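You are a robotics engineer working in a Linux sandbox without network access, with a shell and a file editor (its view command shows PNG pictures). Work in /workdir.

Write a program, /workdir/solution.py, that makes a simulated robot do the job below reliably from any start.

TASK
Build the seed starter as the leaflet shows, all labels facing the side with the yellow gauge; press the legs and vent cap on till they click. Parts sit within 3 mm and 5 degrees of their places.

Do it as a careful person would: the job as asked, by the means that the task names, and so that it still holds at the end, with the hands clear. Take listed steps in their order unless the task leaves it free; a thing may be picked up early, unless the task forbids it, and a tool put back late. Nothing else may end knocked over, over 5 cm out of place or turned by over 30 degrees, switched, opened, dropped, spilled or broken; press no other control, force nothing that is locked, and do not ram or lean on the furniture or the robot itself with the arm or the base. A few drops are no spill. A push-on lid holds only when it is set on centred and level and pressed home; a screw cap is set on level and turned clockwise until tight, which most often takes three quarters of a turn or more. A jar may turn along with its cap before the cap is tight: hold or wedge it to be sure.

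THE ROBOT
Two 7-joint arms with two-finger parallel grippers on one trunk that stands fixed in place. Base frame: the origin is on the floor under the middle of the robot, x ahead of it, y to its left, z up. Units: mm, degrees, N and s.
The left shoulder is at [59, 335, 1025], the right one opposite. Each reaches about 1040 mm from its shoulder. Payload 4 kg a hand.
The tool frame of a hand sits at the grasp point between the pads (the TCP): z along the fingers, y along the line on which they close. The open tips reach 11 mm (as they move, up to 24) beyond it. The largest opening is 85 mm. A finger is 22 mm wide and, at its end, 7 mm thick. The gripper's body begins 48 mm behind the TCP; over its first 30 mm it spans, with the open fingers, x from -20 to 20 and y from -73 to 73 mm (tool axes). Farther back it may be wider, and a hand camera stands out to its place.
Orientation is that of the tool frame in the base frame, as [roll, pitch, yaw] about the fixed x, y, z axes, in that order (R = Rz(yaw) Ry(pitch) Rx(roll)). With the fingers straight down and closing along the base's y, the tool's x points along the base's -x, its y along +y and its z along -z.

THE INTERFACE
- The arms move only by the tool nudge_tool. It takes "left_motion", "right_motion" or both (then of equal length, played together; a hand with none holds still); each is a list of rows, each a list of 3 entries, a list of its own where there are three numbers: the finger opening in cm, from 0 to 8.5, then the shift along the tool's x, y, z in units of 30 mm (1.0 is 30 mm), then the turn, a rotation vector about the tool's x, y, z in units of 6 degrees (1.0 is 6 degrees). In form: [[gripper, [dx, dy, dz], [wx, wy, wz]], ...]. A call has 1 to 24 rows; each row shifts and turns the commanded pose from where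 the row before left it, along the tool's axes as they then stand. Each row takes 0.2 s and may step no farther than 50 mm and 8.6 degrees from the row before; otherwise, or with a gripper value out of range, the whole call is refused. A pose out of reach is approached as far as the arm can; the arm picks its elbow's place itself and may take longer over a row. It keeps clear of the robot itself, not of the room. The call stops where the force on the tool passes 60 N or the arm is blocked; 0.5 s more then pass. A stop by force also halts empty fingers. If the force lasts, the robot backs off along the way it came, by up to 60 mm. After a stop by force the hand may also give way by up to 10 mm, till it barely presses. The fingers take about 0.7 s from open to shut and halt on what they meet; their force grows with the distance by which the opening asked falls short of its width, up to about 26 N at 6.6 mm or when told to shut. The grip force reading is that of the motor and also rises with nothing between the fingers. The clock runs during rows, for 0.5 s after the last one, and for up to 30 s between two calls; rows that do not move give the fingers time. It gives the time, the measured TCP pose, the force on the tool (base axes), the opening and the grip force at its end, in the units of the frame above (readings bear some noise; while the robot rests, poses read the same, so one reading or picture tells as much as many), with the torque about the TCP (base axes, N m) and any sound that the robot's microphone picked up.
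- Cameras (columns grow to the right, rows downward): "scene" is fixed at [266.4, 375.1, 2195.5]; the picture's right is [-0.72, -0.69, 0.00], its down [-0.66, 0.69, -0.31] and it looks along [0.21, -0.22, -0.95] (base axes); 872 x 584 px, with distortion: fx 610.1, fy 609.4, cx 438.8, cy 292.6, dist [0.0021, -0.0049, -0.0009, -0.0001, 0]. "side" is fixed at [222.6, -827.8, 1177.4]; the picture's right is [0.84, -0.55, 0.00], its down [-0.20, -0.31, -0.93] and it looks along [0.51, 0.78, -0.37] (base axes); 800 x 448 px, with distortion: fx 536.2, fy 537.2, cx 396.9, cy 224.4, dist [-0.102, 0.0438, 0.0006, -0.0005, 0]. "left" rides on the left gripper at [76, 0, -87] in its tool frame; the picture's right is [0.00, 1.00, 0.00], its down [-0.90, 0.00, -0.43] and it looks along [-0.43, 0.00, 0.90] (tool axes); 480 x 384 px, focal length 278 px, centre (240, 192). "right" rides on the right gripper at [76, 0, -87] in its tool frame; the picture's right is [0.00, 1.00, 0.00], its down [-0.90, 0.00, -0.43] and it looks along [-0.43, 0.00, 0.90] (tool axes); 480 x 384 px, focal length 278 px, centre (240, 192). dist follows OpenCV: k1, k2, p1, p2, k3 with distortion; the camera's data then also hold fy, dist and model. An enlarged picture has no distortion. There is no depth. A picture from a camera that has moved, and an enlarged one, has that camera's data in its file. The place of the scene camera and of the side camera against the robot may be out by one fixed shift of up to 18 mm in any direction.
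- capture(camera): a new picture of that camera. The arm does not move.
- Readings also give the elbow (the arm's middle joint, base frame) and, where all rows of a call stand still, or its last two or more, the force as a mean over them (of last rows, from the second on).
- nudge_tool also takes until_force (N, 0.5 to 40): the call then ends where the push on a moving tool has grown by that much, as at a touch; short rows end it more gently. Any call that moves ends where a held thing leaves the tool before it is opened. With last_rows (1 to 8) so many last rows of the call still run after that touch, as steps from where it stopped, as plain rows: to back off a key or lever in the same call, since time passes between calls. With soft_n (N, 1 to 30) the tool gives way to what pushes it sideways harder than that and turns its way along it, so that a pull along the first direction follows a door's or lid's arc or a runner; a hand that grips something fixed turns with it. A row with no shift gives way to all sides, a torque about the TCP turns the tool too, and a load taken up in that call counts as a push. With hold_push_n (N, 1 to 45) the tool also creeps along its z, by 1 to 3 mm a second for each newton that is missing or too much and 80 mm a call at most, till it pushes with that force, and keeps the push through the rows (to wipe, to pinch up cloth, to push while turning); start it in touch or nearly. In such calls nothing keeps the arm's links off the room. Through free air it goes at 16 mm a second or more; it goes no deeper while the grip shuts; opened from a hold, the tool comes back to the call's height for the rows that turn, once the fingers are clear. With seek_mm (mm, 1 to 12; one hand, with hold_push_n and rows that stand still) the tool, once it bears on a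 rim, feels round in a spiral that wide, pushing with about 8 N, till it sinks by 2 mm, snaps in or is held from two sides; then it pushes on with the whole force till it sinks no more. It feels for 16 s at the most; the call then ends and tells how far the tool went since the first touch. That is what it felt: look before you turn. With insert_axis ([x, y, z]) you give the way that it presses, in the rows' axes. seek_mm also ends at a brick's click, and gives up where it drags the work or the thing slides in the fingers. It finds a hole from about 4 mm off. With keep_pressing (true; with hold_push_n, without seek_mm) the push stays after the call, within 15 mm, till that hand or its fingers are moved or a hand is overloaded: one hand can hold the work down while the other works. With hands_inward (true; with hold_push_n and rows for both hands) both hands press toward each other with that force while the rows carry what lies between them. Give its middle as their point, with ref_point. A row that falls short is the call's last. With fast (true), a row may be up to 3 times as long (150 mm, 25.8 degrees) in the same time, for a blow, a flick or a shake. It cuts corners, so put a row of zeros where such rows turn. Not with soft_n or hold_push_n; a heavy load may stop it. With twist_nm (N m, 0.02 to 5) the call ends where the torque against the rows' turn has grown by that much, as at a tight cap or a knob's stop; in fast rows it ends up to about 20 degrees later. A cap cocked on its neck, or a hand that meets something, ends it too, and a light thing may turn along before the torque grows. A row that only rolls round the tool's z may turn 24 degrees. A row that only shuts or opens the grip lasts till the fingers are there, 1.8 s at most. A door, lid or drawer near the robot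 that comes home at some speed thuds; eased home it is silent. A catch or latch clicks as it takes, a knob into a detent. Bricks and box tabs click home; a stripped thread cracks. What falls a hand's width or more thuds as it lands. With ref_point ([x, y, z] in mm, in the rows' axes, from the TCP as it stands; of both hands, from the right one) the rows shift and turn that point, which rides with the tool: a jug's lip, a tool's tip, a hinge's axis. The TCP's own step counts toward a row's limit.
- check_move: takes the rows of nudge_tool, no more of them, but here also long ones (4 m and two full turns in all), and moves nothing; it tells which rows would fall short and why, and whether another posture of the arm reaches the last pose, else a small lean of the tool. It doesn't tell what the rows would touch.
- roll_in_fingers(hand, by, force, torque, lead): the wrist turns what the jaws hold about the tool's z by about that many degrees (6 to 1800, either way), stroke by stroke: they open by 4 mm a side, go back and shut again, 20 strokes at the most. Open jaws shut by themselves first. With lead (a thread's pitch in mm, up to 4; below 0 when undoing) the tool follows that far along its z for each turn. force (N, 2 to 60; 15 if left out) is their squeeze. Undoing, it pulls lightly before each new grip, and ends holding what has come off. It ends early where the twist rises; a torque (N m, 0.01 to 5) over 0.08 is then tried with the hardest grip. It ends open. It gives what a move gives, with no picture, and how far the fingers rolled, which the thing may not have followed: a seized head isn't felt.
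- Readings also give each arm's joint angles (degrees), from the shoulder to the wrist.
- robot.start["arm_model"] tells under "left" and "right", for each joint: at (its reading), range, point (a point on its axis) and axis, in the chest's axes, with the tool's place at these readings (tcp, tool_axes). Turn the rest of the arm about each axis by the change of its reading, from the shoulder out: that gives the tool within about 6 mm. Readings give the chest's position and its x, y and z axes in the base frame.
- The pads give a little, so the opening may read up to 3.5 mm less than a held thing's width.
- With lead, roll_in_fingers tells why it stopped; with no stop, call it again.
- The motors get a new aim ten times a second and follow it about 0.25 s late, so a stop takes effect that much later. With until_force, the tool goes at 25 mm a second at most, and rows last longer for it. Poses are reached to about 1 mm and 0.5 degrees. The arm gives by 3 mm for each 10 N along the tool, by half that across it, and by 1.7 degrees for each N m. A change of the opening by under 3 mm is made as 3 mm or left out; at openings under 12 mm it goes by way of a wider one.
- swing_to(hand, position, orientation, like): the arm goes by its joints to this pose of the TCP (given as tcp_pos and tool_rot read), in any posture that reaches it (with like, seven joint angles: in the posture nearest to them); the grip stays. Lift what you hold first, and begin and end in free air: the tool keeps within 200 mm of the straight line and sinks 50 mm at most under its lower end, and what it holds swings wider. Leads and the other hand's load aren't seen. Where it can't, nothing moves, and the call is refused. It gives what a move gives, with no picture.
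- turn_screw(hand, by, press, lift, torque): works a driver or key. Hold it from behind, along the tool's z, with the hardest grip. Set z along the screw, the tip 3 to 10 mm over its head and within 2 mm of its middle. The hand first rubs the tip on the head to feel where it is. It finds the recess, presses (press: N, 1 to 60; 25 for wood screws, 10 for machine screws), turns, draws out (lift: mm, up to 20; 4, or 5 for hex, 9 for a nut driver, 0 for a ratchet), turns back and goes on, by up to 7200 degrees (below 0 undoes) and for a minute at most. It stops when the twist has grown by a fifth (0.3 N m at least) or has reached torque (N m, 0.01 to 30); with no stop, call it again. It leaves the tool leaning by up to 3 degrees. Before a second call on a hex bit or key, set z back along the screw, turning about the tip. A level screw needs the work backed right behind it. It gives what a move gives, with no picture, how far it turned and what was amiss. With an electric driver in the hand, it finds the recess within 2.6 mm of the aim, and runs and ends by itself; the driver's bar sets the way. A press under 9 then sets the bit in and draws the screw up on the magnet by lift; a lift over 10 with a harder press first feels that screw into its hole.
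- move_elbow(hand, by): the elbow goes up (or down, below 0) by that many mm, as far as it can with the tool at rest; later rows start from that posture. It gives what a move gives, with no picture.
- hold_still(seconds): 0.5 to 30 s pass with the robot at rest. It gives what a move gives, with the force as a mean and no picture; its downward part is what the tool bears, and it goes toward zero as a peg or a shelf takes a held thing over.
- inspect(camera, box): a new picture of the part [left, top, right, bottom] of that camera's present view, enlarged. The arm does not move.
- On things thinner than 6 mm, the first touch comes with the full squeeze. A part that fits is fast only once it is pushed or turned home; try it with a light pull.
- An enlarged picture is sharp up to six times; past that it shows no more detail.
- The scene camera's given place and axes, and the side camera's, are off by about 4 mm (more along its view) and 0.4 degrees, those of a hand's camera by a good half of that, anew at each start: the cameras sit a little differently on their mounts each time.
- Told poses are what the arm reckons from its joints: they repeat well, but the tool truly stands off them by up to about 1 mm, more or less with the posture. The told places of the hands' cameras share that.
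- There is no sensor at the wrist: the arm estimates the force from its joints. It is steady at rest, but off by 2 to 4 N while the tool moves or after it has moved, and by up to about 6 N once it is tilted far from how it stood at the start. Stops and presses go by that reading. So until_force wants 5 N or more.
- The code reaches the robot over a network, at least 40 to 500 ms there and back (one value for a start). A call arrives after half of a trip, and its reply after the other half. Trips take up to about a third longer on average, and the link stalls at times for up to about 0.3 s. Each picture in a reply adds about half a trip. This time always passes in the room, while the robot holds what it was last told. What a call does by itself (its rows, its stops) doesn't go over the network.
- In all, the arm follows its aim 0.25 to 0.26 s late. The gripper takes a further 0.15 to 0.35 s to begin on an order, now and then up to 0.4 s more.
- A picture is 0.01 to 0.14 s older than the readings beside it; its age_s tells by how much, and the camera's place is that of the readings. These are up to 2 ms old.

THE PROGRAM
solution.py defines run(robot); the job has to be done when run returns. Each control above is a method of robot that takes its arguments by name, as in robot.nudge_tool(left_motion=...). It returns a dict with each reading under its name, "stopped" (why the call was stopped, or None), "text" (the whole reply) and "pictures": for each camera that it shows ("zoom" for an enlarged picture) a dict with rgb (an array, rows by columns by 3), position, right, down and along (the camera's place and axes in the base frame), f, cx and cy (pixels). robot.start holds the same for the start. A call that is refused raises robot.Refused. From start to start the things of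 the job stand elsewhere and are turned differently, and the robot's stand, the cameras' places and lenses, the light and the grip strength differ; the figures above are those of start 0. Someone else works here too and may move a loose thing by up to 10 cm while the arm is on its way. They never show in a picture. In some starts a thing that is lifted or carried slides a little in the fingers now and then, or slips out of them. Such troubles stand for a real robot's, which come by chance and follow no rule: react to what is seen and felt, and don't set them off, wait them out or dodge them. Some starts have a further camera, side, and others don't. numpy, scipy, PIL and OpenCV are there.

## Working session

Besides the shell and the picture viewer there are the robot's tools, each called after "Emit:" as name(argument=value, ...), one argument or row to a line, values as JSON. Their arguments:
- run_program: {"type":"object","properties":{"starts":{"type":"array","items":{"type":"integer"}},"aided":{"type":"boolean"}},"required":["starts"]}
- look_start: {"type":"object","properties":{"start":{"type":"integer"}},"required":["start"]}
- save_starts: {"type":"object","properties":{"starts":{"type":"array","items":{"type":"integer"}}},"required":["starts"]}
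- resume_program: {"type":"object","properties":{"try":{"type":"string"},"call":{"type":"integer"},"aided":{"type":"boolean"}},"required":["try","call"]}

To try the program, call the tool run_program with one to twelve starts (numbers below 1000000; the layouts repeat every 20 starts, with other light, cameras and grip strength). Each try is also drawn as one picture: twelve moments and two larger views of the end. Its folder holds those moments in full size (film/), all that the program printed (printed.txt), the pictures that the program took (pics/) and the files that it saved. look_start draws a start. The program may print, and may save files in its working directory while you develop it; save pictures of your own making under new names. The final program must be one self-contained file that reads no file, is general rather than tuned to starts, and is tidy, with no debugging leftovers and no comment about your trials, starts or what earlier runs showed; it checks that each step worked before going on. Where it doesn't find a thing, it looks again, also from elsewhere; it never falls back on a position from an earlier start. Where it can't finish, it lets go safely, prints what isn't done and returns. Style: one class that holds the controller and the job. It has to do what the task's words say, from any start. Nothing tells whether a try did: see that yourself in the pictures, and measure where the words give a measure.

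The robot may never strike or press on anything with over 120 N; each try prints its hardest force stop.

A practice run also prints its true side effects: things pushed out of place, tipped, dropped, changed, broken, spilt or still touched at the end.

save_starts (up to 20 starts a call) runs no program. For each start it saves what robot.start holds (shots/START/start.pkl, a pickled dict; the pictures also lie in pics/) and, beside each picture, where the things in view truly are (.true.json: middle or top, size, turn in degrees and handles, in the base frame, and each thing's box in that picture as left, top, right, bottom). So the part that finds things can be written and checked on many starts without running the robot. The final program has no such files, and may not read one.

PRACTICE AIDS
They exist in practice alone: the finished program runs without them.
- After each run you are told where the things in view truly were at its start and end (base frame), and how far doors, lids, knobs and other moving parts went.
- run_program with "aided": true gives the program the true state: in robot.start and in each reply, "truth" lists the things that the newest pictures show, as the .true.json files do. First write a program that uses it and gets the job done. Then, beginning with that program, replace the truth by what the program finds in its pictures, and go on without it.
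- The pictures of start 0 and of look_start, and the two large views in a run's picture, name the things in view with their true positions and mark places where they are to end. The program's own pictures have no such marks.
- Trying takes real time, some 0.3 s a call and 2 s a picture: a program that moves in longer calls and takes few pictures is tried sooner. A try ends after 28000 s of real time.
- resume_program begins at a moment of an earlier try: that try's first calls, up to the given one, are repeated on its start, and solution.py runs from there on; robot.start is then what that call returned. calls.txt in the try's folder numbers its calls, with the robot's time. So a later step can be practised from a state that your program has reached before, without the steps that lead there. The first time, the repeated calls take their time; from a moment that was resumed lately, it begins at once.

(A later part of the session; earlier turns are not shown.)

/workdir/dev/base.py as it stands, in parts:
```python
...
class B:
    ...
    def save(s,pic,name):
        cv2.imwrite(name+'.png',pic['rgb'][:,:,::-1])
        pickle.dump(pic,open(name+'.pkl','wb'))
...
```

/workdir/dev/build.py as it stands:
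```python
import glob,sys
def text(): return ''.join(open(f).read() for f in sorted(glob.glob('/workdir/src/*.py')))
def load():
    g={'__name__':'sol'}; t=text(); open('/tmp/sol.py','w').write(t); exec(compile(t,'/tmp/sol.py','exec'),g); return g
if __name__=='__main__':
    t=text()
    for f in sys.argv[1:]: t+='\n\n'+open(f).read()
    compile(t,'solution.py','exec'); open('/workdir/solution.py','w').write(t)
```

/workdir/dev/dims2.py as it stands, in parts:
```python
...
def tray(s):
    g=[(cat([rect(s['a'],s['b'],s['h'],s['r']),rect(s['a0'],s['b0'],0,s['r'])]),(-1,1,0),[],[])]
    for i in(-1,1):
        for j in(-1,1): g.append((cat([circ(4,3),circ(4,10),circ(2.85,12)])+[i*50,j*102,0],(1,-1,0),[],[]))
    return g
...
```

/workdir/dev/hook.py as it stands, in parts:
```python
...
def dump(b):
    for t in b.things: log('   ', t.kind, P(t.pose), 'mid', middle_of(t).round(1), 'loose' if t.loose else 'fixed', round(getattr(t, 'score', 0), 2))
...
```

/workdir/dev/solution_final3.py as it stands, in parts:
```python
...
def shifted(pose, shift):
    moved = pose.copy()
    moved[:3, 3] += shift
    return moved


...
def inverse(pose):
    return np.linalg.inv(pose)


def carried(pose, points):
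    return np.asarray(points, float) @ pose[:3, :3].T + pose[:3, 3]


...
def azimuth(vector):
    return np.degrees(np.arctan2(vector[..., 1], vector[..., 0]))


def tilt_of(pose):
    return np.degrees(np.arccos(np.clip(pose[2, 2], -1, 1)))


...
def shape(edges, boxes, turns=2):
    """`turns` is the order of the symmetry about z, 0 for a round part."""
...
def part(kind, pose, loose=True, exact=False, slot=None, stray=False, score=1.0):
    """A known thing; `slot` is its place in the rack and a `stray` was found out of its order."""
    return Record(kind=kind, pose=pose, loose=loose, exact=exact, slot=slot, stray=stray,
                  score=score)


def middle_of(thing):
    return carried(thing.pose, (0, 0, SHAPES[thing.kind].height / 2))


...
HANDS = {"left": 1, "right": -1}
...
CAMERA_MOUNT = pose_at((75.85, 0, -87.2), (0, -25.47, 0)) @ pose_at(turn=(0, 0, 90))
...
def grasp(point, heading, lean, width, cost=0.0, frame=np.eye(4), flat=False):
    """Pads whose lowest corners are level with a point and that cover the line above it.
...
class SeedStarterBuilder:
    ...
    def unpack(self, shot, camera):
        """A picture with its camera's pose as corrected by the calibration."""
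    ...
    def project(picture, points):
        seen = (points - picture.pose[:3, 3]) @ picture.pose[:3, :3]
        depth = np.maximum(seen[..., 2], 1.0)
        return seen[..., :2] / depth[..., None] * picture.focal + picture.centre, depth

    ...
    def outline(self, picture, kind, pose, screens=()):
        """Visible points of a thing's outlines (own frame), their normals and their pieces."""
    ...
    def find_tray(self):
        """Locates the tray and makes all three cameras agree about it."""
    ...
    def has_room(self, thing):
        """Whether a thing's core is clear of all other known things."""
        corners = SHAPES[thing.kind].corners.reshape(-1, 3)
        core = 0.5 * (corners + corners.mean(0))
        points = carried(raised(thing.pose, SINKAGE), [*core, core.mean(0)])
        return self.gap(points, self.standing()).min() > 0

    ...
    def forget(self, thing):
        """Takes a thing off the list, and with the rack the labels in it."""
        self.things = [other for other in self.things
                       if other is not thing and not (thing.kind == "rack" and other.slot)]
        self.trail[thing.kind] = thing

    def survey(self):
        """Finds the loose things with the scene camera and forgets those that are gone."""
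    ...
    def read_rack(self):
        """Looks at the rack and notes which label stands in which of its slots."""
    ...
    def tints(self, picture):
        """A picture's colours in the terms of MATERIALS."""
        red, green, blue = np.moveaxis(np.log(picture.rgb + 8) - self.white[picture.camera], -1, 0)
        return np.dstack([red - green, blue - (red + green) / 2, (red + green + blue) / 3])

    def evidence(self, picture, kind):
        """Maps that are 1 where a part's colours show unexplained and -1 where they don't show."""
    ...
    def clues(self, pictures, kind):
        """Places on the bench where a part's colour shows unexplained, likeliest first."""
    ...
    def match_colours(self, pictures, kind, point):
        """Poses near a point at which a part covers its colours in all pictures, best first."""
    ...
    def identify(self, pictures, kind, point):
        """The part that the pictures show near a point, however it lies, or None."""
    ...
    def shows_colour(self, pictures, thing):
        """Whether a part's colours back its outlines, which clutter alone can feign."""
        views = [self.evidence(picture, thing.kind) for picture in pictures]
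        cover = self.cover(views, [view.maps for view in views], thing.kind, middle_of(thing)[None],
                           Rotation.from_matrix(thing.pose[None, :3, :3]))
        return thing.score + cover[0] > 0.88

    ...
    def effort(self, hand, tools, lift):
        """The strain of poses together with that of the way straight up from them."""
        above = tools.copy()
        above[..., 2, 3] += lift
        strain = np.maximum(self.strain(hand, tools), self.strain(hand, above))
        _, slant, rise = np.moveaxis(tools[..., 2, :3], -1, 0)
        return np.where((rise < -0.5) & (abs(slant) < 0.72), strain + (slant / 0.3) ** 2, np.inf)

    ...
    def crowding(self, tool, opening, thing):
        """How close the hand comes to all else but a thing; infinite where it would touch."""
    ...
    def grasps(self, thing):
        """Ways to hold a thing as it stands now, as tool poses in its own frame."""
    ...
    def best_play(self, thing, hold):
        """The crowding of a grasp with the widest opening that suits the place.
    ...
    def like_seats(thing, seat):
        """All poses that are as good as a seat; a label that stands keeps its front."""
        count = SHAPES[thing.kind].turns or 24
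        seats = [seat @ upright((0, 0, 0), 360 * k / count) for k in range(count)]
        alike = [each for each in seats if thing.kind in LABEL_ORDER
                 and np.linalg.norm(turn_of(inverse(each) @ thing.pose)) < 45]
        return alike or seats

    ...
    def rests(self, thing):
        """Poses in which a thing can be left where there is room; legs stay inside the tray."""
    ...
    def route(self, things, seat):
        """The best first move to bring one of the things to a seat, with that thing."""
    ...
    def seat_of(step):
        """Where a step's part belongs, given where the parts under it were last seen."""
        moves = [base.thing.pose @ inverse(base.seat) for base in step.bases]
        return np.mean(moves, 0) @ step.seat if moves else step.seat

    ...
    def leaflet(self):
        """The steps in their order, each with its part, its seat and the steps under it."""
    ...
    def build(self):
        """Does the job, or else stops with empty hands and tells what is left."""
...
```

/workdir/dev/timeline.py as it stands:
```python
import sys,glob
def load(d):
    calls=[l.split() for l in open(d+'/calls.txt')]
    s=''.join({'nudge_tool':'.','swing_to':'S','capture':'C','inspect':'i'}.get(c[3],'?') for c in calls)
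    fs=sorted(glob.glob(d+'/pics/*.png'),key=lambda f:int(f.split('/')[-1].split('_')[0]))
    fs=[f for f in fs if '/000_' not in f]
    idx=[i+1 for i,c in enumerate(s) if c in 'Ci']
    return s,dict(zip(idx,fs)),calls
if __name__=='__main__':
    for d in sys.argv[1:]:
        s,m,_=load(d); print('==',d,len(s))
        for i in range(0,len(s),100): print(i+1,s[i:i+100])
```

```bash
cd /workdir && cat > dev/offline.py <<'E'
"""Rebuilds the builder's state of a finished unaided run from its recorded pictures."""
import sys,json,pickle,numpy as np,cv2
sys.path.insert(0,'/workdir/dev')
import build
from timeline import load
from PIL import Image
g=build.load(); B=g['SeedStarterBuilder']; R=g['Record']
globals().update({k:v for k,v in g.items() if not k.startswith('__')})
class Off(B):
    def __init__(self,run,start=None):
        self.run=run; self.pattern,self.files,_=load(run); self.keys=sorted(self.files); self.at=0
        st=pickle.load(open(f'/workdir/shots/{start}/start.pkl','rb')) if start is not None else pickle.load(open('/workdir/shots/0/start.pkl','rb'))
        B.__init__(self,R(start=st,Refused=KeyError)); self.fixed=dict(self.offset) if start is not None else {h:np.zeros(3) for h in HANDS}
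        self.cam='left'; self.tools={}
    def pic(self,call,camera,opening=85):
        f=self.files[call]; j=json.load(open(f[:-3]+'json')); j['rgb']=np.array(Image.open(f).convert('RGB'))
        if camera in HANDS:
            told=np.eye(4); told[:3]=np.c_[j['right'],j['down'],j['along'],j['position']]
            self.tools[camera]=shifted(told@inverse(CAMERA_MOUNT),-self.fixed[camera]); self._open=opening
        return self.unpack(j,camera)
    def tool(self,hand): return getattr(self,'tools',{}).get(hand,B.tool(self,hand))
    def opening(self,hand): return getattr(self,'_open',85)
    def seek(self,call): self.at=[i for i,k in enumerate(self.keys) if k>=call][0]
    def nxt(self,camera):
        self.at+=1; return self.pic(self.keys[self.at-1],camera)
    def capture(self,camera): return self.nxt(camera)
    def enlarge(self,camera,low,high): return self.nxt(camera)
    def look_from(self,hand,tool,points): return self.nxt(hand)
    def park(self,hand): pass
    def seat_upto(self,n):
        for s in self.steps[:n]:
            s.thing=part(s.kind,s.seat,loose=False); self.things.append(s.thing)
def P(p): return '[%.1f %.1f %.1f | yaw %.0f tilt %.0f]'%(*p[:3,3],azimuth(p[:3,0]),tilt_of(p))
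def draw(b,pics,things,out,scale=1.3):
    ims=[]
    for p in pics:
        im=cv2.resize(np.clip(p.rgb,0,255).astype(np.uint8),None,fx=scale,fy=scale)
        for kind,pose in things:
            pts=b.outline(p,kind,pose)[0]
            for q in (b.project(p,carried(pose,pts))[0]+.5)*scale: cv2.circle(im,(int(q[0]),int(q[1])),1,(0,255,255),-1)
        ims.append(im)
    Image.fromarray(np.hstack(ims)).save(out)
E
cat > dev/t_95.py <<'E'
import sys; sys.path.insert(0,'/workdir/dev')
from offline import *
b=Off('runs/044_start95',95); b.find_tray(); b.steps=b.leaflet(); print('tray',P(b.tray.pose),b.table)
b.seat_upto(14); b.seek(502); scene=b.survey(); b.seek(509); b.read_rack()
for t in b.things:
    if t.loose: print(t.kind,P(t.pose),round(t.score,2))
pickle.dump({k:v for k,v in vars(b).items() if k not in('robot',)},open('/tmp/s95.pkl','wb'))
k='red label'
print('clues scene',np.round(b.clues(scene,k)))
for c in (492,523): print('clues',c,np.round(b.clues([b.pic(c,'right')],k)))
for hands in (('right',)*3,('left',)*3):
  pics=[b.pic(c,h) for c,h in zip((525,527,530),hands)]
  pt=np.array([605,-112,750.])
  print('merit',b.match_colours(pics,k,pt)[0])
  t=b.identify(pics,k,pt)
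  if t:
    print(hands[0],P(t.pose),middle_of(t),t.score,b.shows_colour(pics,t),b.has_room(t)); draw(b,pics,[(k,t.pose)],f'/tmp/id95{hands[0]}.png')
E
python dev/t_95.py
```

```text
tray [714.4 69.5 739.5 | yaw -0 tilt 0] 739.4769958149665
dome [862.1 371.2 738.2 | yaw 7 tilt 0] 0.82
block [562.1 -229.8 739.4 | yaw -0 tilt 0] 0.98
rack [644.3 -242.3 739.5 | yaw -0 tilt 0] 0.92
cap [549.4 -78.5 739.6 | yaw -0 tilt 0] 1.0
blue label [643.8 -337.3 745.5 | yaw -0 tilt 0] 1.0
yellow label [644.0 -299.3 745.5 | yaw -0 tilt 0] 1.0
clues scene []
clues 492 [[673.  94. 805.]]
clues 523 [[ 591.  -85.  739.]
 [ 597. -118.  739.]]
merit 0.0
merit 0.0
```

```bash
cd /workdir && cat > dev/t_95b.py <<'E'
import sys; sys.path.insert(0,'/workdir/dev')
from offline import *
b=Off('runs/044_start95',95); vars(b).update(pickle.load(open('/tmp/s95.pkl','rb')))
k='red label'
pics=[b.pic(c,h) for c,h in zip((492,525,527,530),('right',)*4)]+[b.pic(506,'scene')]
rows=[[],[],[]]
for p in pics:
    v=b.evidence(p,k); t=b.tints(p)
    px=b.project(p,np.array([[605,-112,755.]]))[0][0].astype(int); print(px,p.pose[:3,3].round(),v.scale)
    x,y=np.clip(px[0]-120,0,p.rgb.shape[1]-240),np.clip(px[1]-120,0,p.rgb.shape[0]-240); w=np.s_[y:y+240,x:x+240]
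    rows[0].append(np.clip(p.rgb,0,255)[w]); rows[1].append(np.dstack([(v.maps[0]+1)*127]*3)[w])
    rows[2].append(np.dstack([np.clip(t[...,0]*300,0,255)]*3)[w])
    m=t[w][...,0]>0.33
    print(np.percentile(t[w][m],[10,50,90],axis=0).round(2).T.tolist() if m.any() else None)
Image.fromarray(np.vstack([np.hstack(r) for r in rows]).astype(np.uint8)).resize((1800,1080),Image.NEAREST).save('/tmp/ev.png')
E
python dev/t_95b.py
```

```text
[237  94] [ 604.  -53. 1116.] 0.9925825194604287
[[0.34, 0.39, 0.46], [-0.33, -0.22, -0.16], [-1.11, -0.66, -0.24]]
[259 136] [ 609. -102. 1023.] 2.097910527876691
[[0.4, 0.61, 0.73], [-0.33, -0.27, -0.18], [-0.41, -0.28, -0.22]]
[274 143] [ 504.  -34. 1006.] 2.2041401015714923
[[0.46, 0.69, 0.76], [-0.42, -0.36, -0.25], [-0.65, -0.52, -0.29]]
[284 246] [ 612.   -4. 1012.] 2.195923630216556
[[0.37, 0.58, 0.72], [-0.36, -0.27, -0.18], [-0.55, -0.28, -0.24]]
[351 174] [ 484.  121. 1920.] 1.0335671078331825
[[0.35, 0.45, 0.59], [-0.4, -0.24, -0.18], [-1.39, -0.37, -0.24]]
```

View /tmp/ev.png

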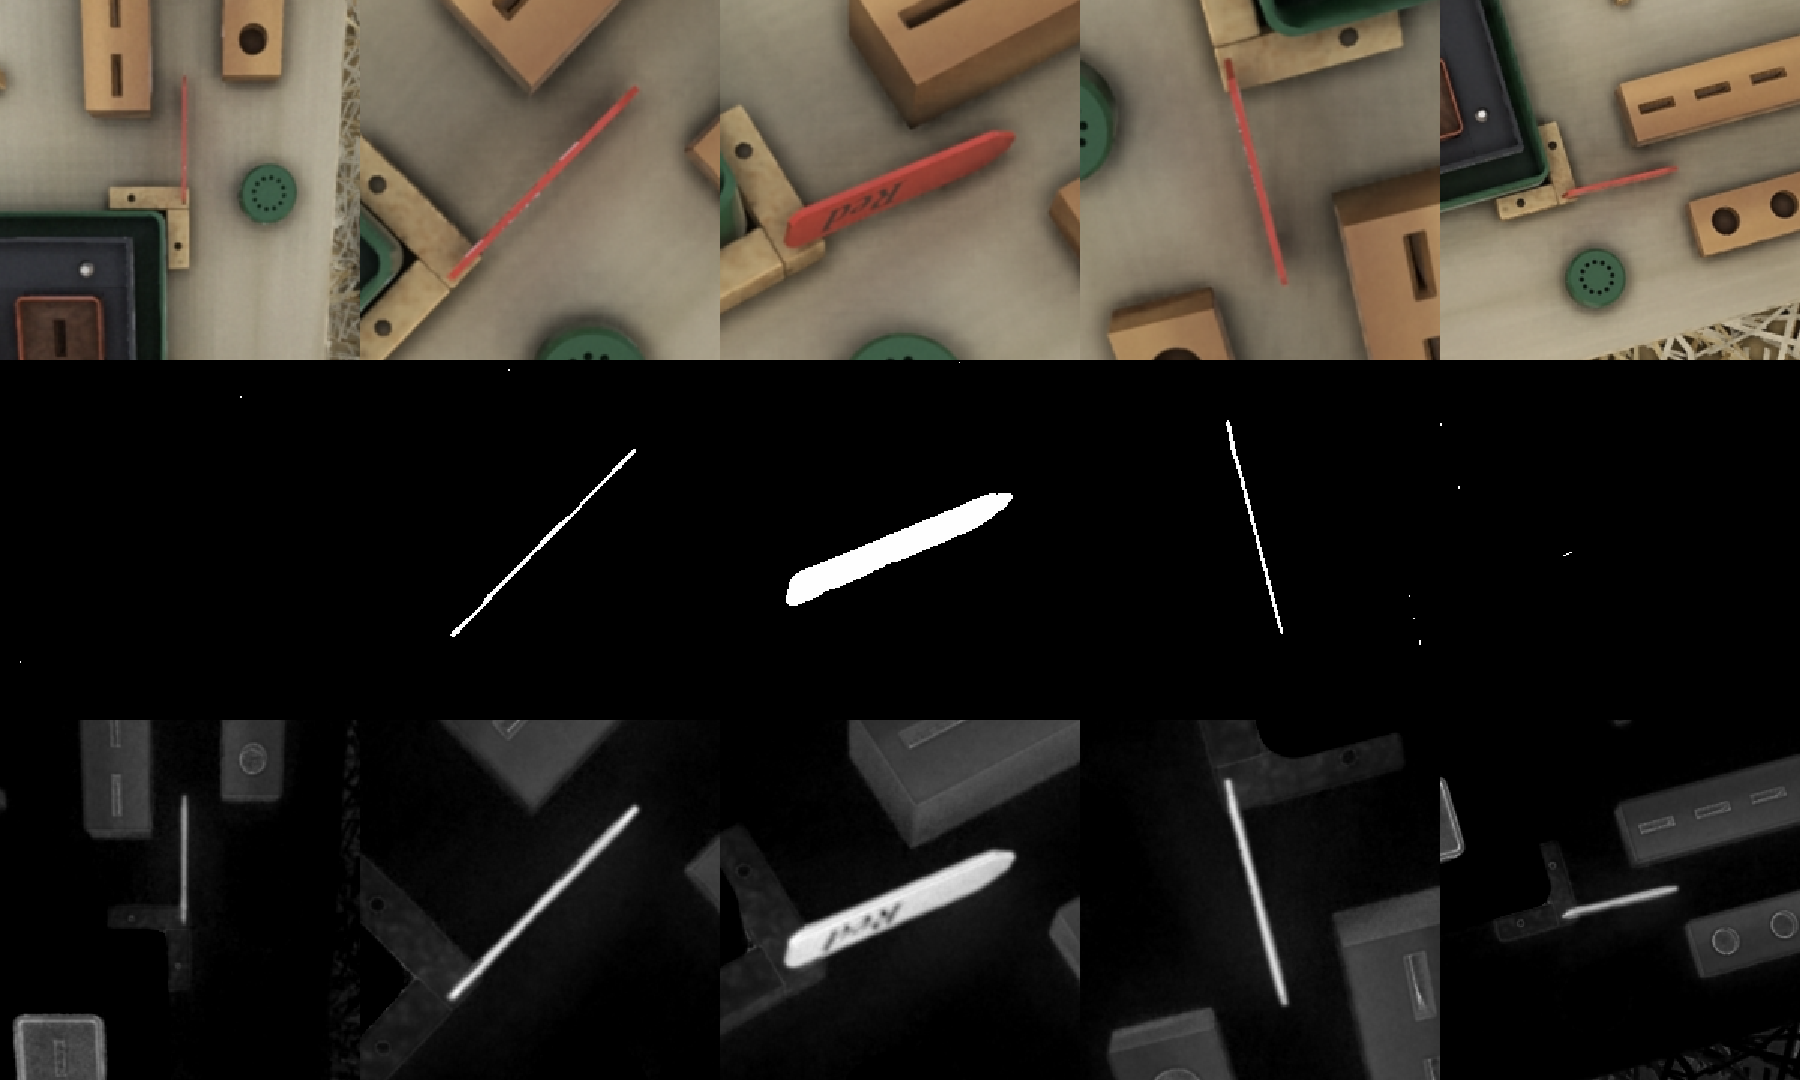

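```bash
cd /workdir && cat > dev/t_99.py <<'E'
import sys; sys.path.insert(0,'/workdir/dev')
from offline import *
b=Off('runs/044_start99',99); b.find_tray(); b.steps=b.leaflet(); print('tray',P(b.tray.pose),b.table)
b.survey(); b.read_rack()
b.things=[t for t in b.things if not(t.loose and t.kind in('leg','pot','deck'))]
b.seat_upto(11)
red=[t for t in b.things if t.kind=='red label']; red=max(red,key=lambda t:t.pose[1,3]); b.forget(red)
for t in b.things:
    if t.loose: print(t.kind,P(t.pose),round(t.score,2))
pickle.dump({k:v for k,v in vars(b).items() if k not in('robot',)},open('/tmp/s99.pkl','wb'))
k='red label'
cl=b.clues([b.pic(376,'right')],k); print('clues',np.round(cl))
pics=[b.pic(c,h) for c,h in zip((378,380,385),('right','right','left'))]
pt=cl[0]
print('merit',b.match_colours(pics,k,pt)[0])
t=b.identify(pics,k,pt)
if t:
    print(P(t.pose),middle_of(t),t.score,b.shows_colour(pics,t),b.has_room(t)); draw(b,pics,[(k,t.pose)],f'/tmp/id99.png')
    b.things.append(t)
    plan,_=b.route([t],b.seat_of(b.steps[11])); print(plan and (plan.cost,plan.hand,plan.aside,plan.grasp.lean,plan.grasp.width))
E
python dev/t_99.py
```

```text
tray [713.9 69.7 740.1 | yaw 0 tilt 0] 740.0503119747624
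dome [810.4 341.6 740.0 | yaw -2 tilt 0] 0.39
block [563.0 -228.2 739.1 | yaw 0 tilt 1] 0.97
rack [669.8 -219.4 740.1 | yaw -2 tilt 0] 0.84
cap [588.5 346.5 740.1 | yaw 0 tilt 0] 0.95
blue label [665.8 -314.3 746.1 | yaw -2 tilt 0] 1.0
yellow label [667.4 -276.3 746.1 | yaw -2 tilt 0] 1.0
red label [669.0 -238.3 746.1 | yaw -2 tilt 0] 1.0
blue label [670.6 -200.4 746.1 | yaw -2 tilt 0] 1.0
yellow label [673.8 -124.4 746.1 | yaw -2 tilt 0] 1.0
clues [[ 674. -160.  766.]
 [ 679.   33.  805.]
 [ 727.   33.  805.]]
merit 0.2854980678288806
[669.8 -173.1 750.9 | yaw -5 tilt 18] [ 673.04564553 -161.46812525  789.00918803] 0.7972972972972973 True True
None
```

View /tmp/id99.png

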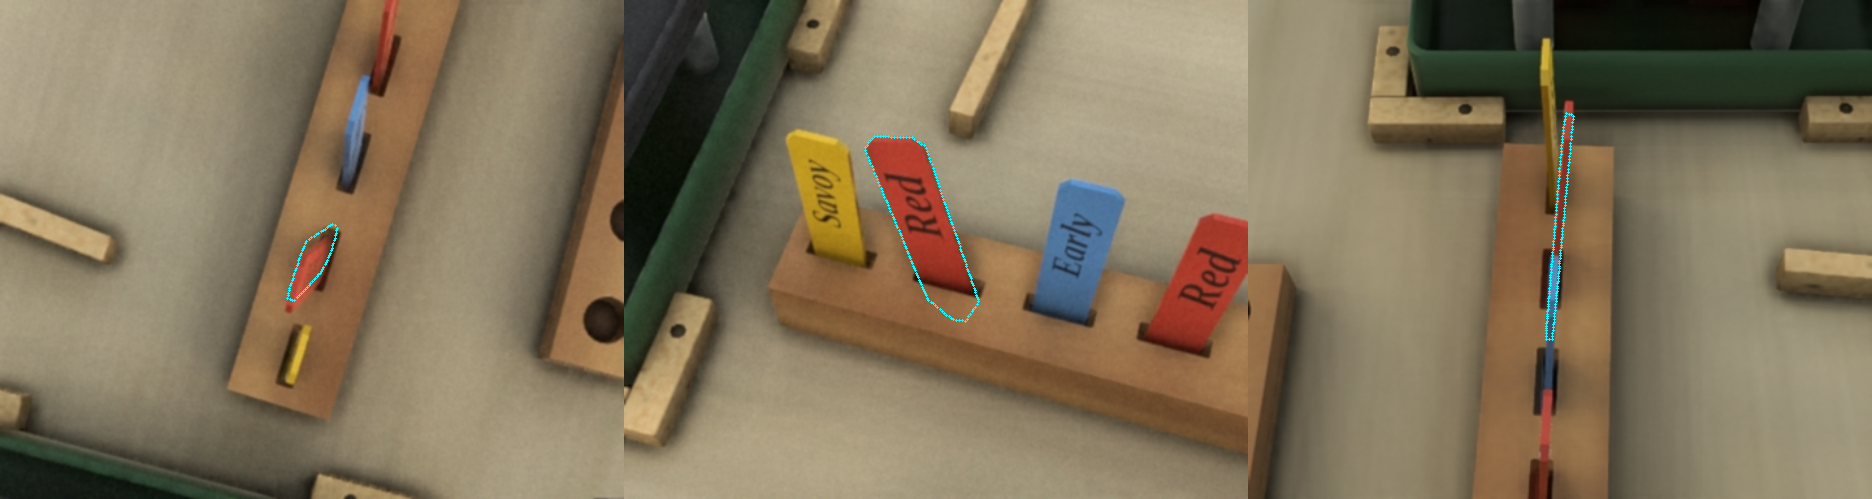

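```bash
cd /workdir && cat > dev/t_99b.py <<'E'
import sys; sys.path.insert(0,'/workdir/dev')
from offline import *
b=Off('runs/044_start99',99); vars(b).update(pickle.load(open('/tmp/s99.pkl','rb')))
k='red label'
pics=[b.pic(c,h) for c,h in zip((378,380,385),('right','right','left'))]
t=b.identify(pics,k,np.array([674,-160,766.])); b.things.append(t)
seats=b.like_seats(t,b.seat_of(b.steps[11])); print([P(s) for s in seats], b.shoulder)
for gr in b.grasps(t):
    tool=t.pose@gr.tool
    print('w%4.1f lean %3d head %4.0f cost %4.1f'%(gr.width,gr.lean,azimuth(tool[:3,0]),gr.cost),' '.join('%s %5.1f %5.1f'%(h[0],b.effort(h,tool,60),b.effort(h,seats[0]@gr.tool,48)) for h in HANDS),'crowd %.1f'%b.best_play(t,gr)[0],'seat %.1f'%b.crowding(seats[0]@gr.tool,gr.width+5,t))
print(len(b.rests(t)))
E
python dev/t_99b.py
```

```text
['[749.8 129.8 772.1 | yaw -180 tilt 0]'] {'left': array([  60.1,  329.9, 1024.7]), 'right': array([  60.1, -330.1, 1024.7])}
w 2.2 lean -45 head  -97 cost  5.1 l   inf   inf r   0.0   inf crowd 0.4 seat 0.0
w 2.2 lean -45 head   91 cost  5.1 l   inf   0.3 r   inf   inf crowd inf seat 0.5
w18.0 lean -45 head -169 cost  6.6 l   4.9   inf r   4.4   0.2 crowd inf seat 0.0
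w18.0 lean -45 head  -23 cost  6.6 l   inf   inf r   inf   inf crowd inf seat 0.0
w 2.2 lean -30 head  -96 cost  2.2 l   inf   inf r   0.1   inf crowd 0.0 seat 0.0
w 2.2 lean -30 head   89 cost  2.2 l   0.4   0.8 r   inf   inf crowd inf seat 0.0
w18.0 lean -30 head -176 cost  3.8 l   2.5   1.9 r   1.8   2.6 crowd inf seat 0.0
w18.0 lean -30 head  -15 cost  3.8 l   inf   inf r   inf   inf crowd inf seat 0.0
w 2.2 lean -15 head  -95 cost  0.6 l   inf   inf r   0.4   inf crowd 0.4 seat 0.0
w 2.2 lean -15 head   87 cost  0.6 l   inf   2.0 r   inf   inf crowd inf seat 0.0
w18.0 lean -15 head  179 cost  2.1 l   3.5   inf r   2.8   inf crowd inf seat 0.0
w18.0 lean -15 head  -10 cost  2.1 l   inf   inf r   inf   inf crowd inf seat 0.0
w 2.2 lean   0 head  -94 cost  0.0 l   inf   inf r   1.9   inf crowd 2.5 seat 0.0
w 2.2 lean   0 head   86 cost  0.0 l   inf   inf r   1.4   inf crowd 2.5 seat 0.0
w18.0 lean   0 head  175 cost  1.5 l   inf   inf r   4.8   inf crowd inf seat 0.0
w18.0 lean   0 head   -5 cost  1.5 l   inf   inf r   2.4   inf crowd inf seat 0.0
w 2.2 lean  10 head  -93 cost  0.1 l   inf   inf r   inf   inf crowd inf seat 0.0
w 2.2 lean  10 head   85 cost  0.1 l   inf   inf r   0.3   inf crowd 0.9 seat 0.0
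w18.0 lean  10 head  172 cost  1.6 l   inf   inf r   inf   inf crowd inf seat 0.0
w18.0 lean  10 head   -2 cost  1.6 l   2.6   0.1 r   1.0   inf crowd inf seat 0.0
w 2.2 lean  20 head  -93 cost  0.2 l   1.6   1.4 r   inf   inf crowd inf seat 0.0
w 2.2 lean  20 head   85 cost  0.2 l   inf   inf r   0.0   inf crowd 0.1 seat 0.0
w18.0 lean  20 head  169 cost  1.8 l   inf   inf r   inf   inf crowd inf seat 0.0
w18.0 lean  20 head    1 cost  1.8 l   1.0   0.0 r   1.0   inf crowd inf seat 0.0
w 2.2 lean  30 head  -91 cost  0.6 l   0.4   0.8 r   inf   inf crowd inf seat 0.0
w 2.2 lean  30 head   84 cost  0.6 l   inf   inf r   0.0   inf crowd 0.0 seat 0.0
w18.0 lean  30 head  165 cost  2.1 l   inf   inf r   inf   inf crowd inf seat 0.0
w18.0 lean  30 head    4 cost  2.1 l   1.0   0.0 r   1.0   1.4 crowd inf seat 0.0
w 2.2 lean  38 head  -90 cost  0.9 l   0.4   0.5 r   inf   inf crowd inf seat 0.0
w 2.2 lean  38 head   84 cost  0.9 l   inf   inf r   0.0   inf crowd 0.1 seat 0.0
w18.0 lean  38 head  161 cost  2.4 l   inf   inf r   inf   inf crowd inf seat 0.0
w18.0 lean  38 head    8 cost  2.4 l   2.4   1.2 r   1.2   0.0 crowd inf seat 0.0
w 2.2 lean  45 head  -89 cost  1.3 l   inf   0.4 r   inf   inf crowd inf seat 0.0
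w 2.2 lean  45 head   83 cost  1.3 l   inf   inf r   0.1   inf crowd 0.4 seat 0.0
w18.0 lean  45 head  157 cost  2.8 l   inf   inf r   inf   inf crowd inf seat 0.0
w18.0 lean  45 head   11 cost  2.8 l   5.4   inf r   4.5   0.0 crowd inf seat 0.0
144
```

```bash
cd /workdir && cat dev/hook.py | head -70; for d in runs/043_start{13,8,11,3,6,16,19,2} runs/029_start*; do grep -E "^ *FIT cap|cap .*score" $d/log.txt | tail -1 | cut -c1-200; done
```

```text
# ---- development hook: logging and overlays
import pickle, time as _time
np.set_printoptions(suppress=True, precision=2, linewidth=200)
_LOG = open('log.txt', 'w'); _B = SeedStarterBuilder; _N = Record(calls=0, pics=0, fits=0, depth=0, truth=None, quiet=False)
def log(*a): print('  ' * _N.depth + ' '.join(str(x) for x in a), file=_LOG, flush=True)
def P(T): return '[%.1f %.1f %.1f | yaw %.1f tilt %.1f]' % (*T[:3, 3], azimuth(T[:3, 2]) if 45 < tilt_of(T) < 135 else azimuth(T[:3, 0]), tilt_of(T))
def _s(v):
    if isinstance(v, np.ndarray) and v.shape == (4, 4): return P(v)
    if isinstance(v, Record):
        if hasattr(v, 'grasp'): return 'plan(%s cost %.1f lean %s w %s play %s drop %s%s)' % (v.hand, v.cost, v.grasp.lean, v.grasp.width, v.play, v.drop, ' ASIDE' * v.aside)
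        if hasattr(v, 'kind') and hasattr(v, 'seat'): return v.kind + P(v.seat)
        if hasattr(v, 'kind') and hasattr(v, 'pose'): return v.kind + P(v.pose)
        return 'rec'
    if isinstance(v, (list, tuple)): return '(%s)' % ','.join(_s(x) for x in v) if len(v) < 4 else '<%d>' % len(v)
    if isinstance(v, float): return '%.2f' % v
    return str(v)[:60]
def _wrap(name):
    f = getattr(_B, name, None)
    if not f: return
    def g(self, *a, **k):
        log('>', name, *[_s(x) for x in a], '@%d t=%.0f' % (_N.calls, self.readings['time_s'])); _N.depth += 1
        try: r = f(self, *a, **k)
        finally: _N.depth -= 1
        if r is not None: log('<', name, _s(r))
        return r
    setattr(_B, name, g)
for _n in "find_tray survey read_rack install pick hand_over lower_load press check_seat feel_down check_load recover set_down examine identify tap unload look_round tick_off".split(): _wrap(_n)
class _Count:
    def __init__(s, r): s._r = r; s.start = r.start; s.Refused = r.Refused
    def __getattr__(s, n):
        f = getattr(s._r, n)
        def g(**k):
            _N.calls += 1
            try: r = f(**k)
            except s._r.Refused as e: log('REFUSED', n, e); raise
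            if r.get('stopped') and 'as much as was asked' not in r['stopped']: log('STOP', r['stopped'][:150])
            if r.get('heard'): log('HEARD', r['heard'], '@%d' % _N.calls)
            if r.get('truth') and n in ('capture', 'inspect'): _N.truth = r['truth']
            for l in r['text'].split('\n'):
                if 'reach' in l or 'slid' in l or 'slip' in l: log('NOTE', l[:200])
            return r
        return g
_fit = _B.fit
def _fit2(self, pictures, kind, guess, spread, pivot=None, screens=()):
    pose, score = _fit(self, pictures, kind, guess, spread, pivot, screens)
    pic = pictures[0]
    if pic.camera != 'scene' and not _N.quiet:
        _N.fits += 1; im = np.ascontiguousarray(pic.rgb[:, :, ::-1].clip(0, 255).astype(np.uint8))
        for T, c in ((guess, (255, 0, 255)), (pose, (0, 255, 255))):
            for u in self.project(pic, carried(T, self.outline(pic, kind, T, screens)[0]))[0]: cv2.circle(im, (int(u[0] * 16), int(u[1] * 16)), 12, c, -1, cv2.LINE_AA, 4)
        name = 'f%03d' % _N.fits; cv2.putText(im, '%s %.2f' % (kind, score), (150, 14), 0, .45, (0, 255, 255)); cv2.imwrite(name + '.jpg', im)
        pickle.dump(dict(pic={**vars(pic), 'rgb': pic.rgb.clip(0, 255).round().astype(np.uint8)}, kind=kind, guess=guess, spread=spread, pivot=pivot, screens=list(screens), pose=pose), open(name + '.pkl', 'wb'))
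        pv = upright(carried(guess, (0, 0, SHAPES[kind].height / 2))) if pivot is None else pivot
        d = inverse(pv) @ pose @ inverse(guess) @ pv
        log(name, kind, '%.2f' % score, P(pose), 'd', d[:3, 3].round(1), turn_of(d).round(1))
    return pose, score
_B.fit = _fit2
_init = _B.__init__
def _init2(self, robot): _init(self, _Count(robot))
_B.__init__ = _init2
def dump(b):
    for t in b.things: log('   ', t.kind, P(t.pose), 'mid', middle_of(t).round(1), 'loose' if t.loose else 'fixed', round(getattr(t, 'score', 0), 2))
_req = _B.require
def _req2(ok, what):
    if not ok: log('FAIL', what)
    _req(ok, what)
_B.require = staticmethod(_req2)
_inst = _B.install
def _inst2(self, *a):
    pickle.dump({k: v for k, v in vars(self).items() if k not in ('robot', 'readings', 'lens')}, open('state%d.pkl' % _N.calls, 'wb'))
```

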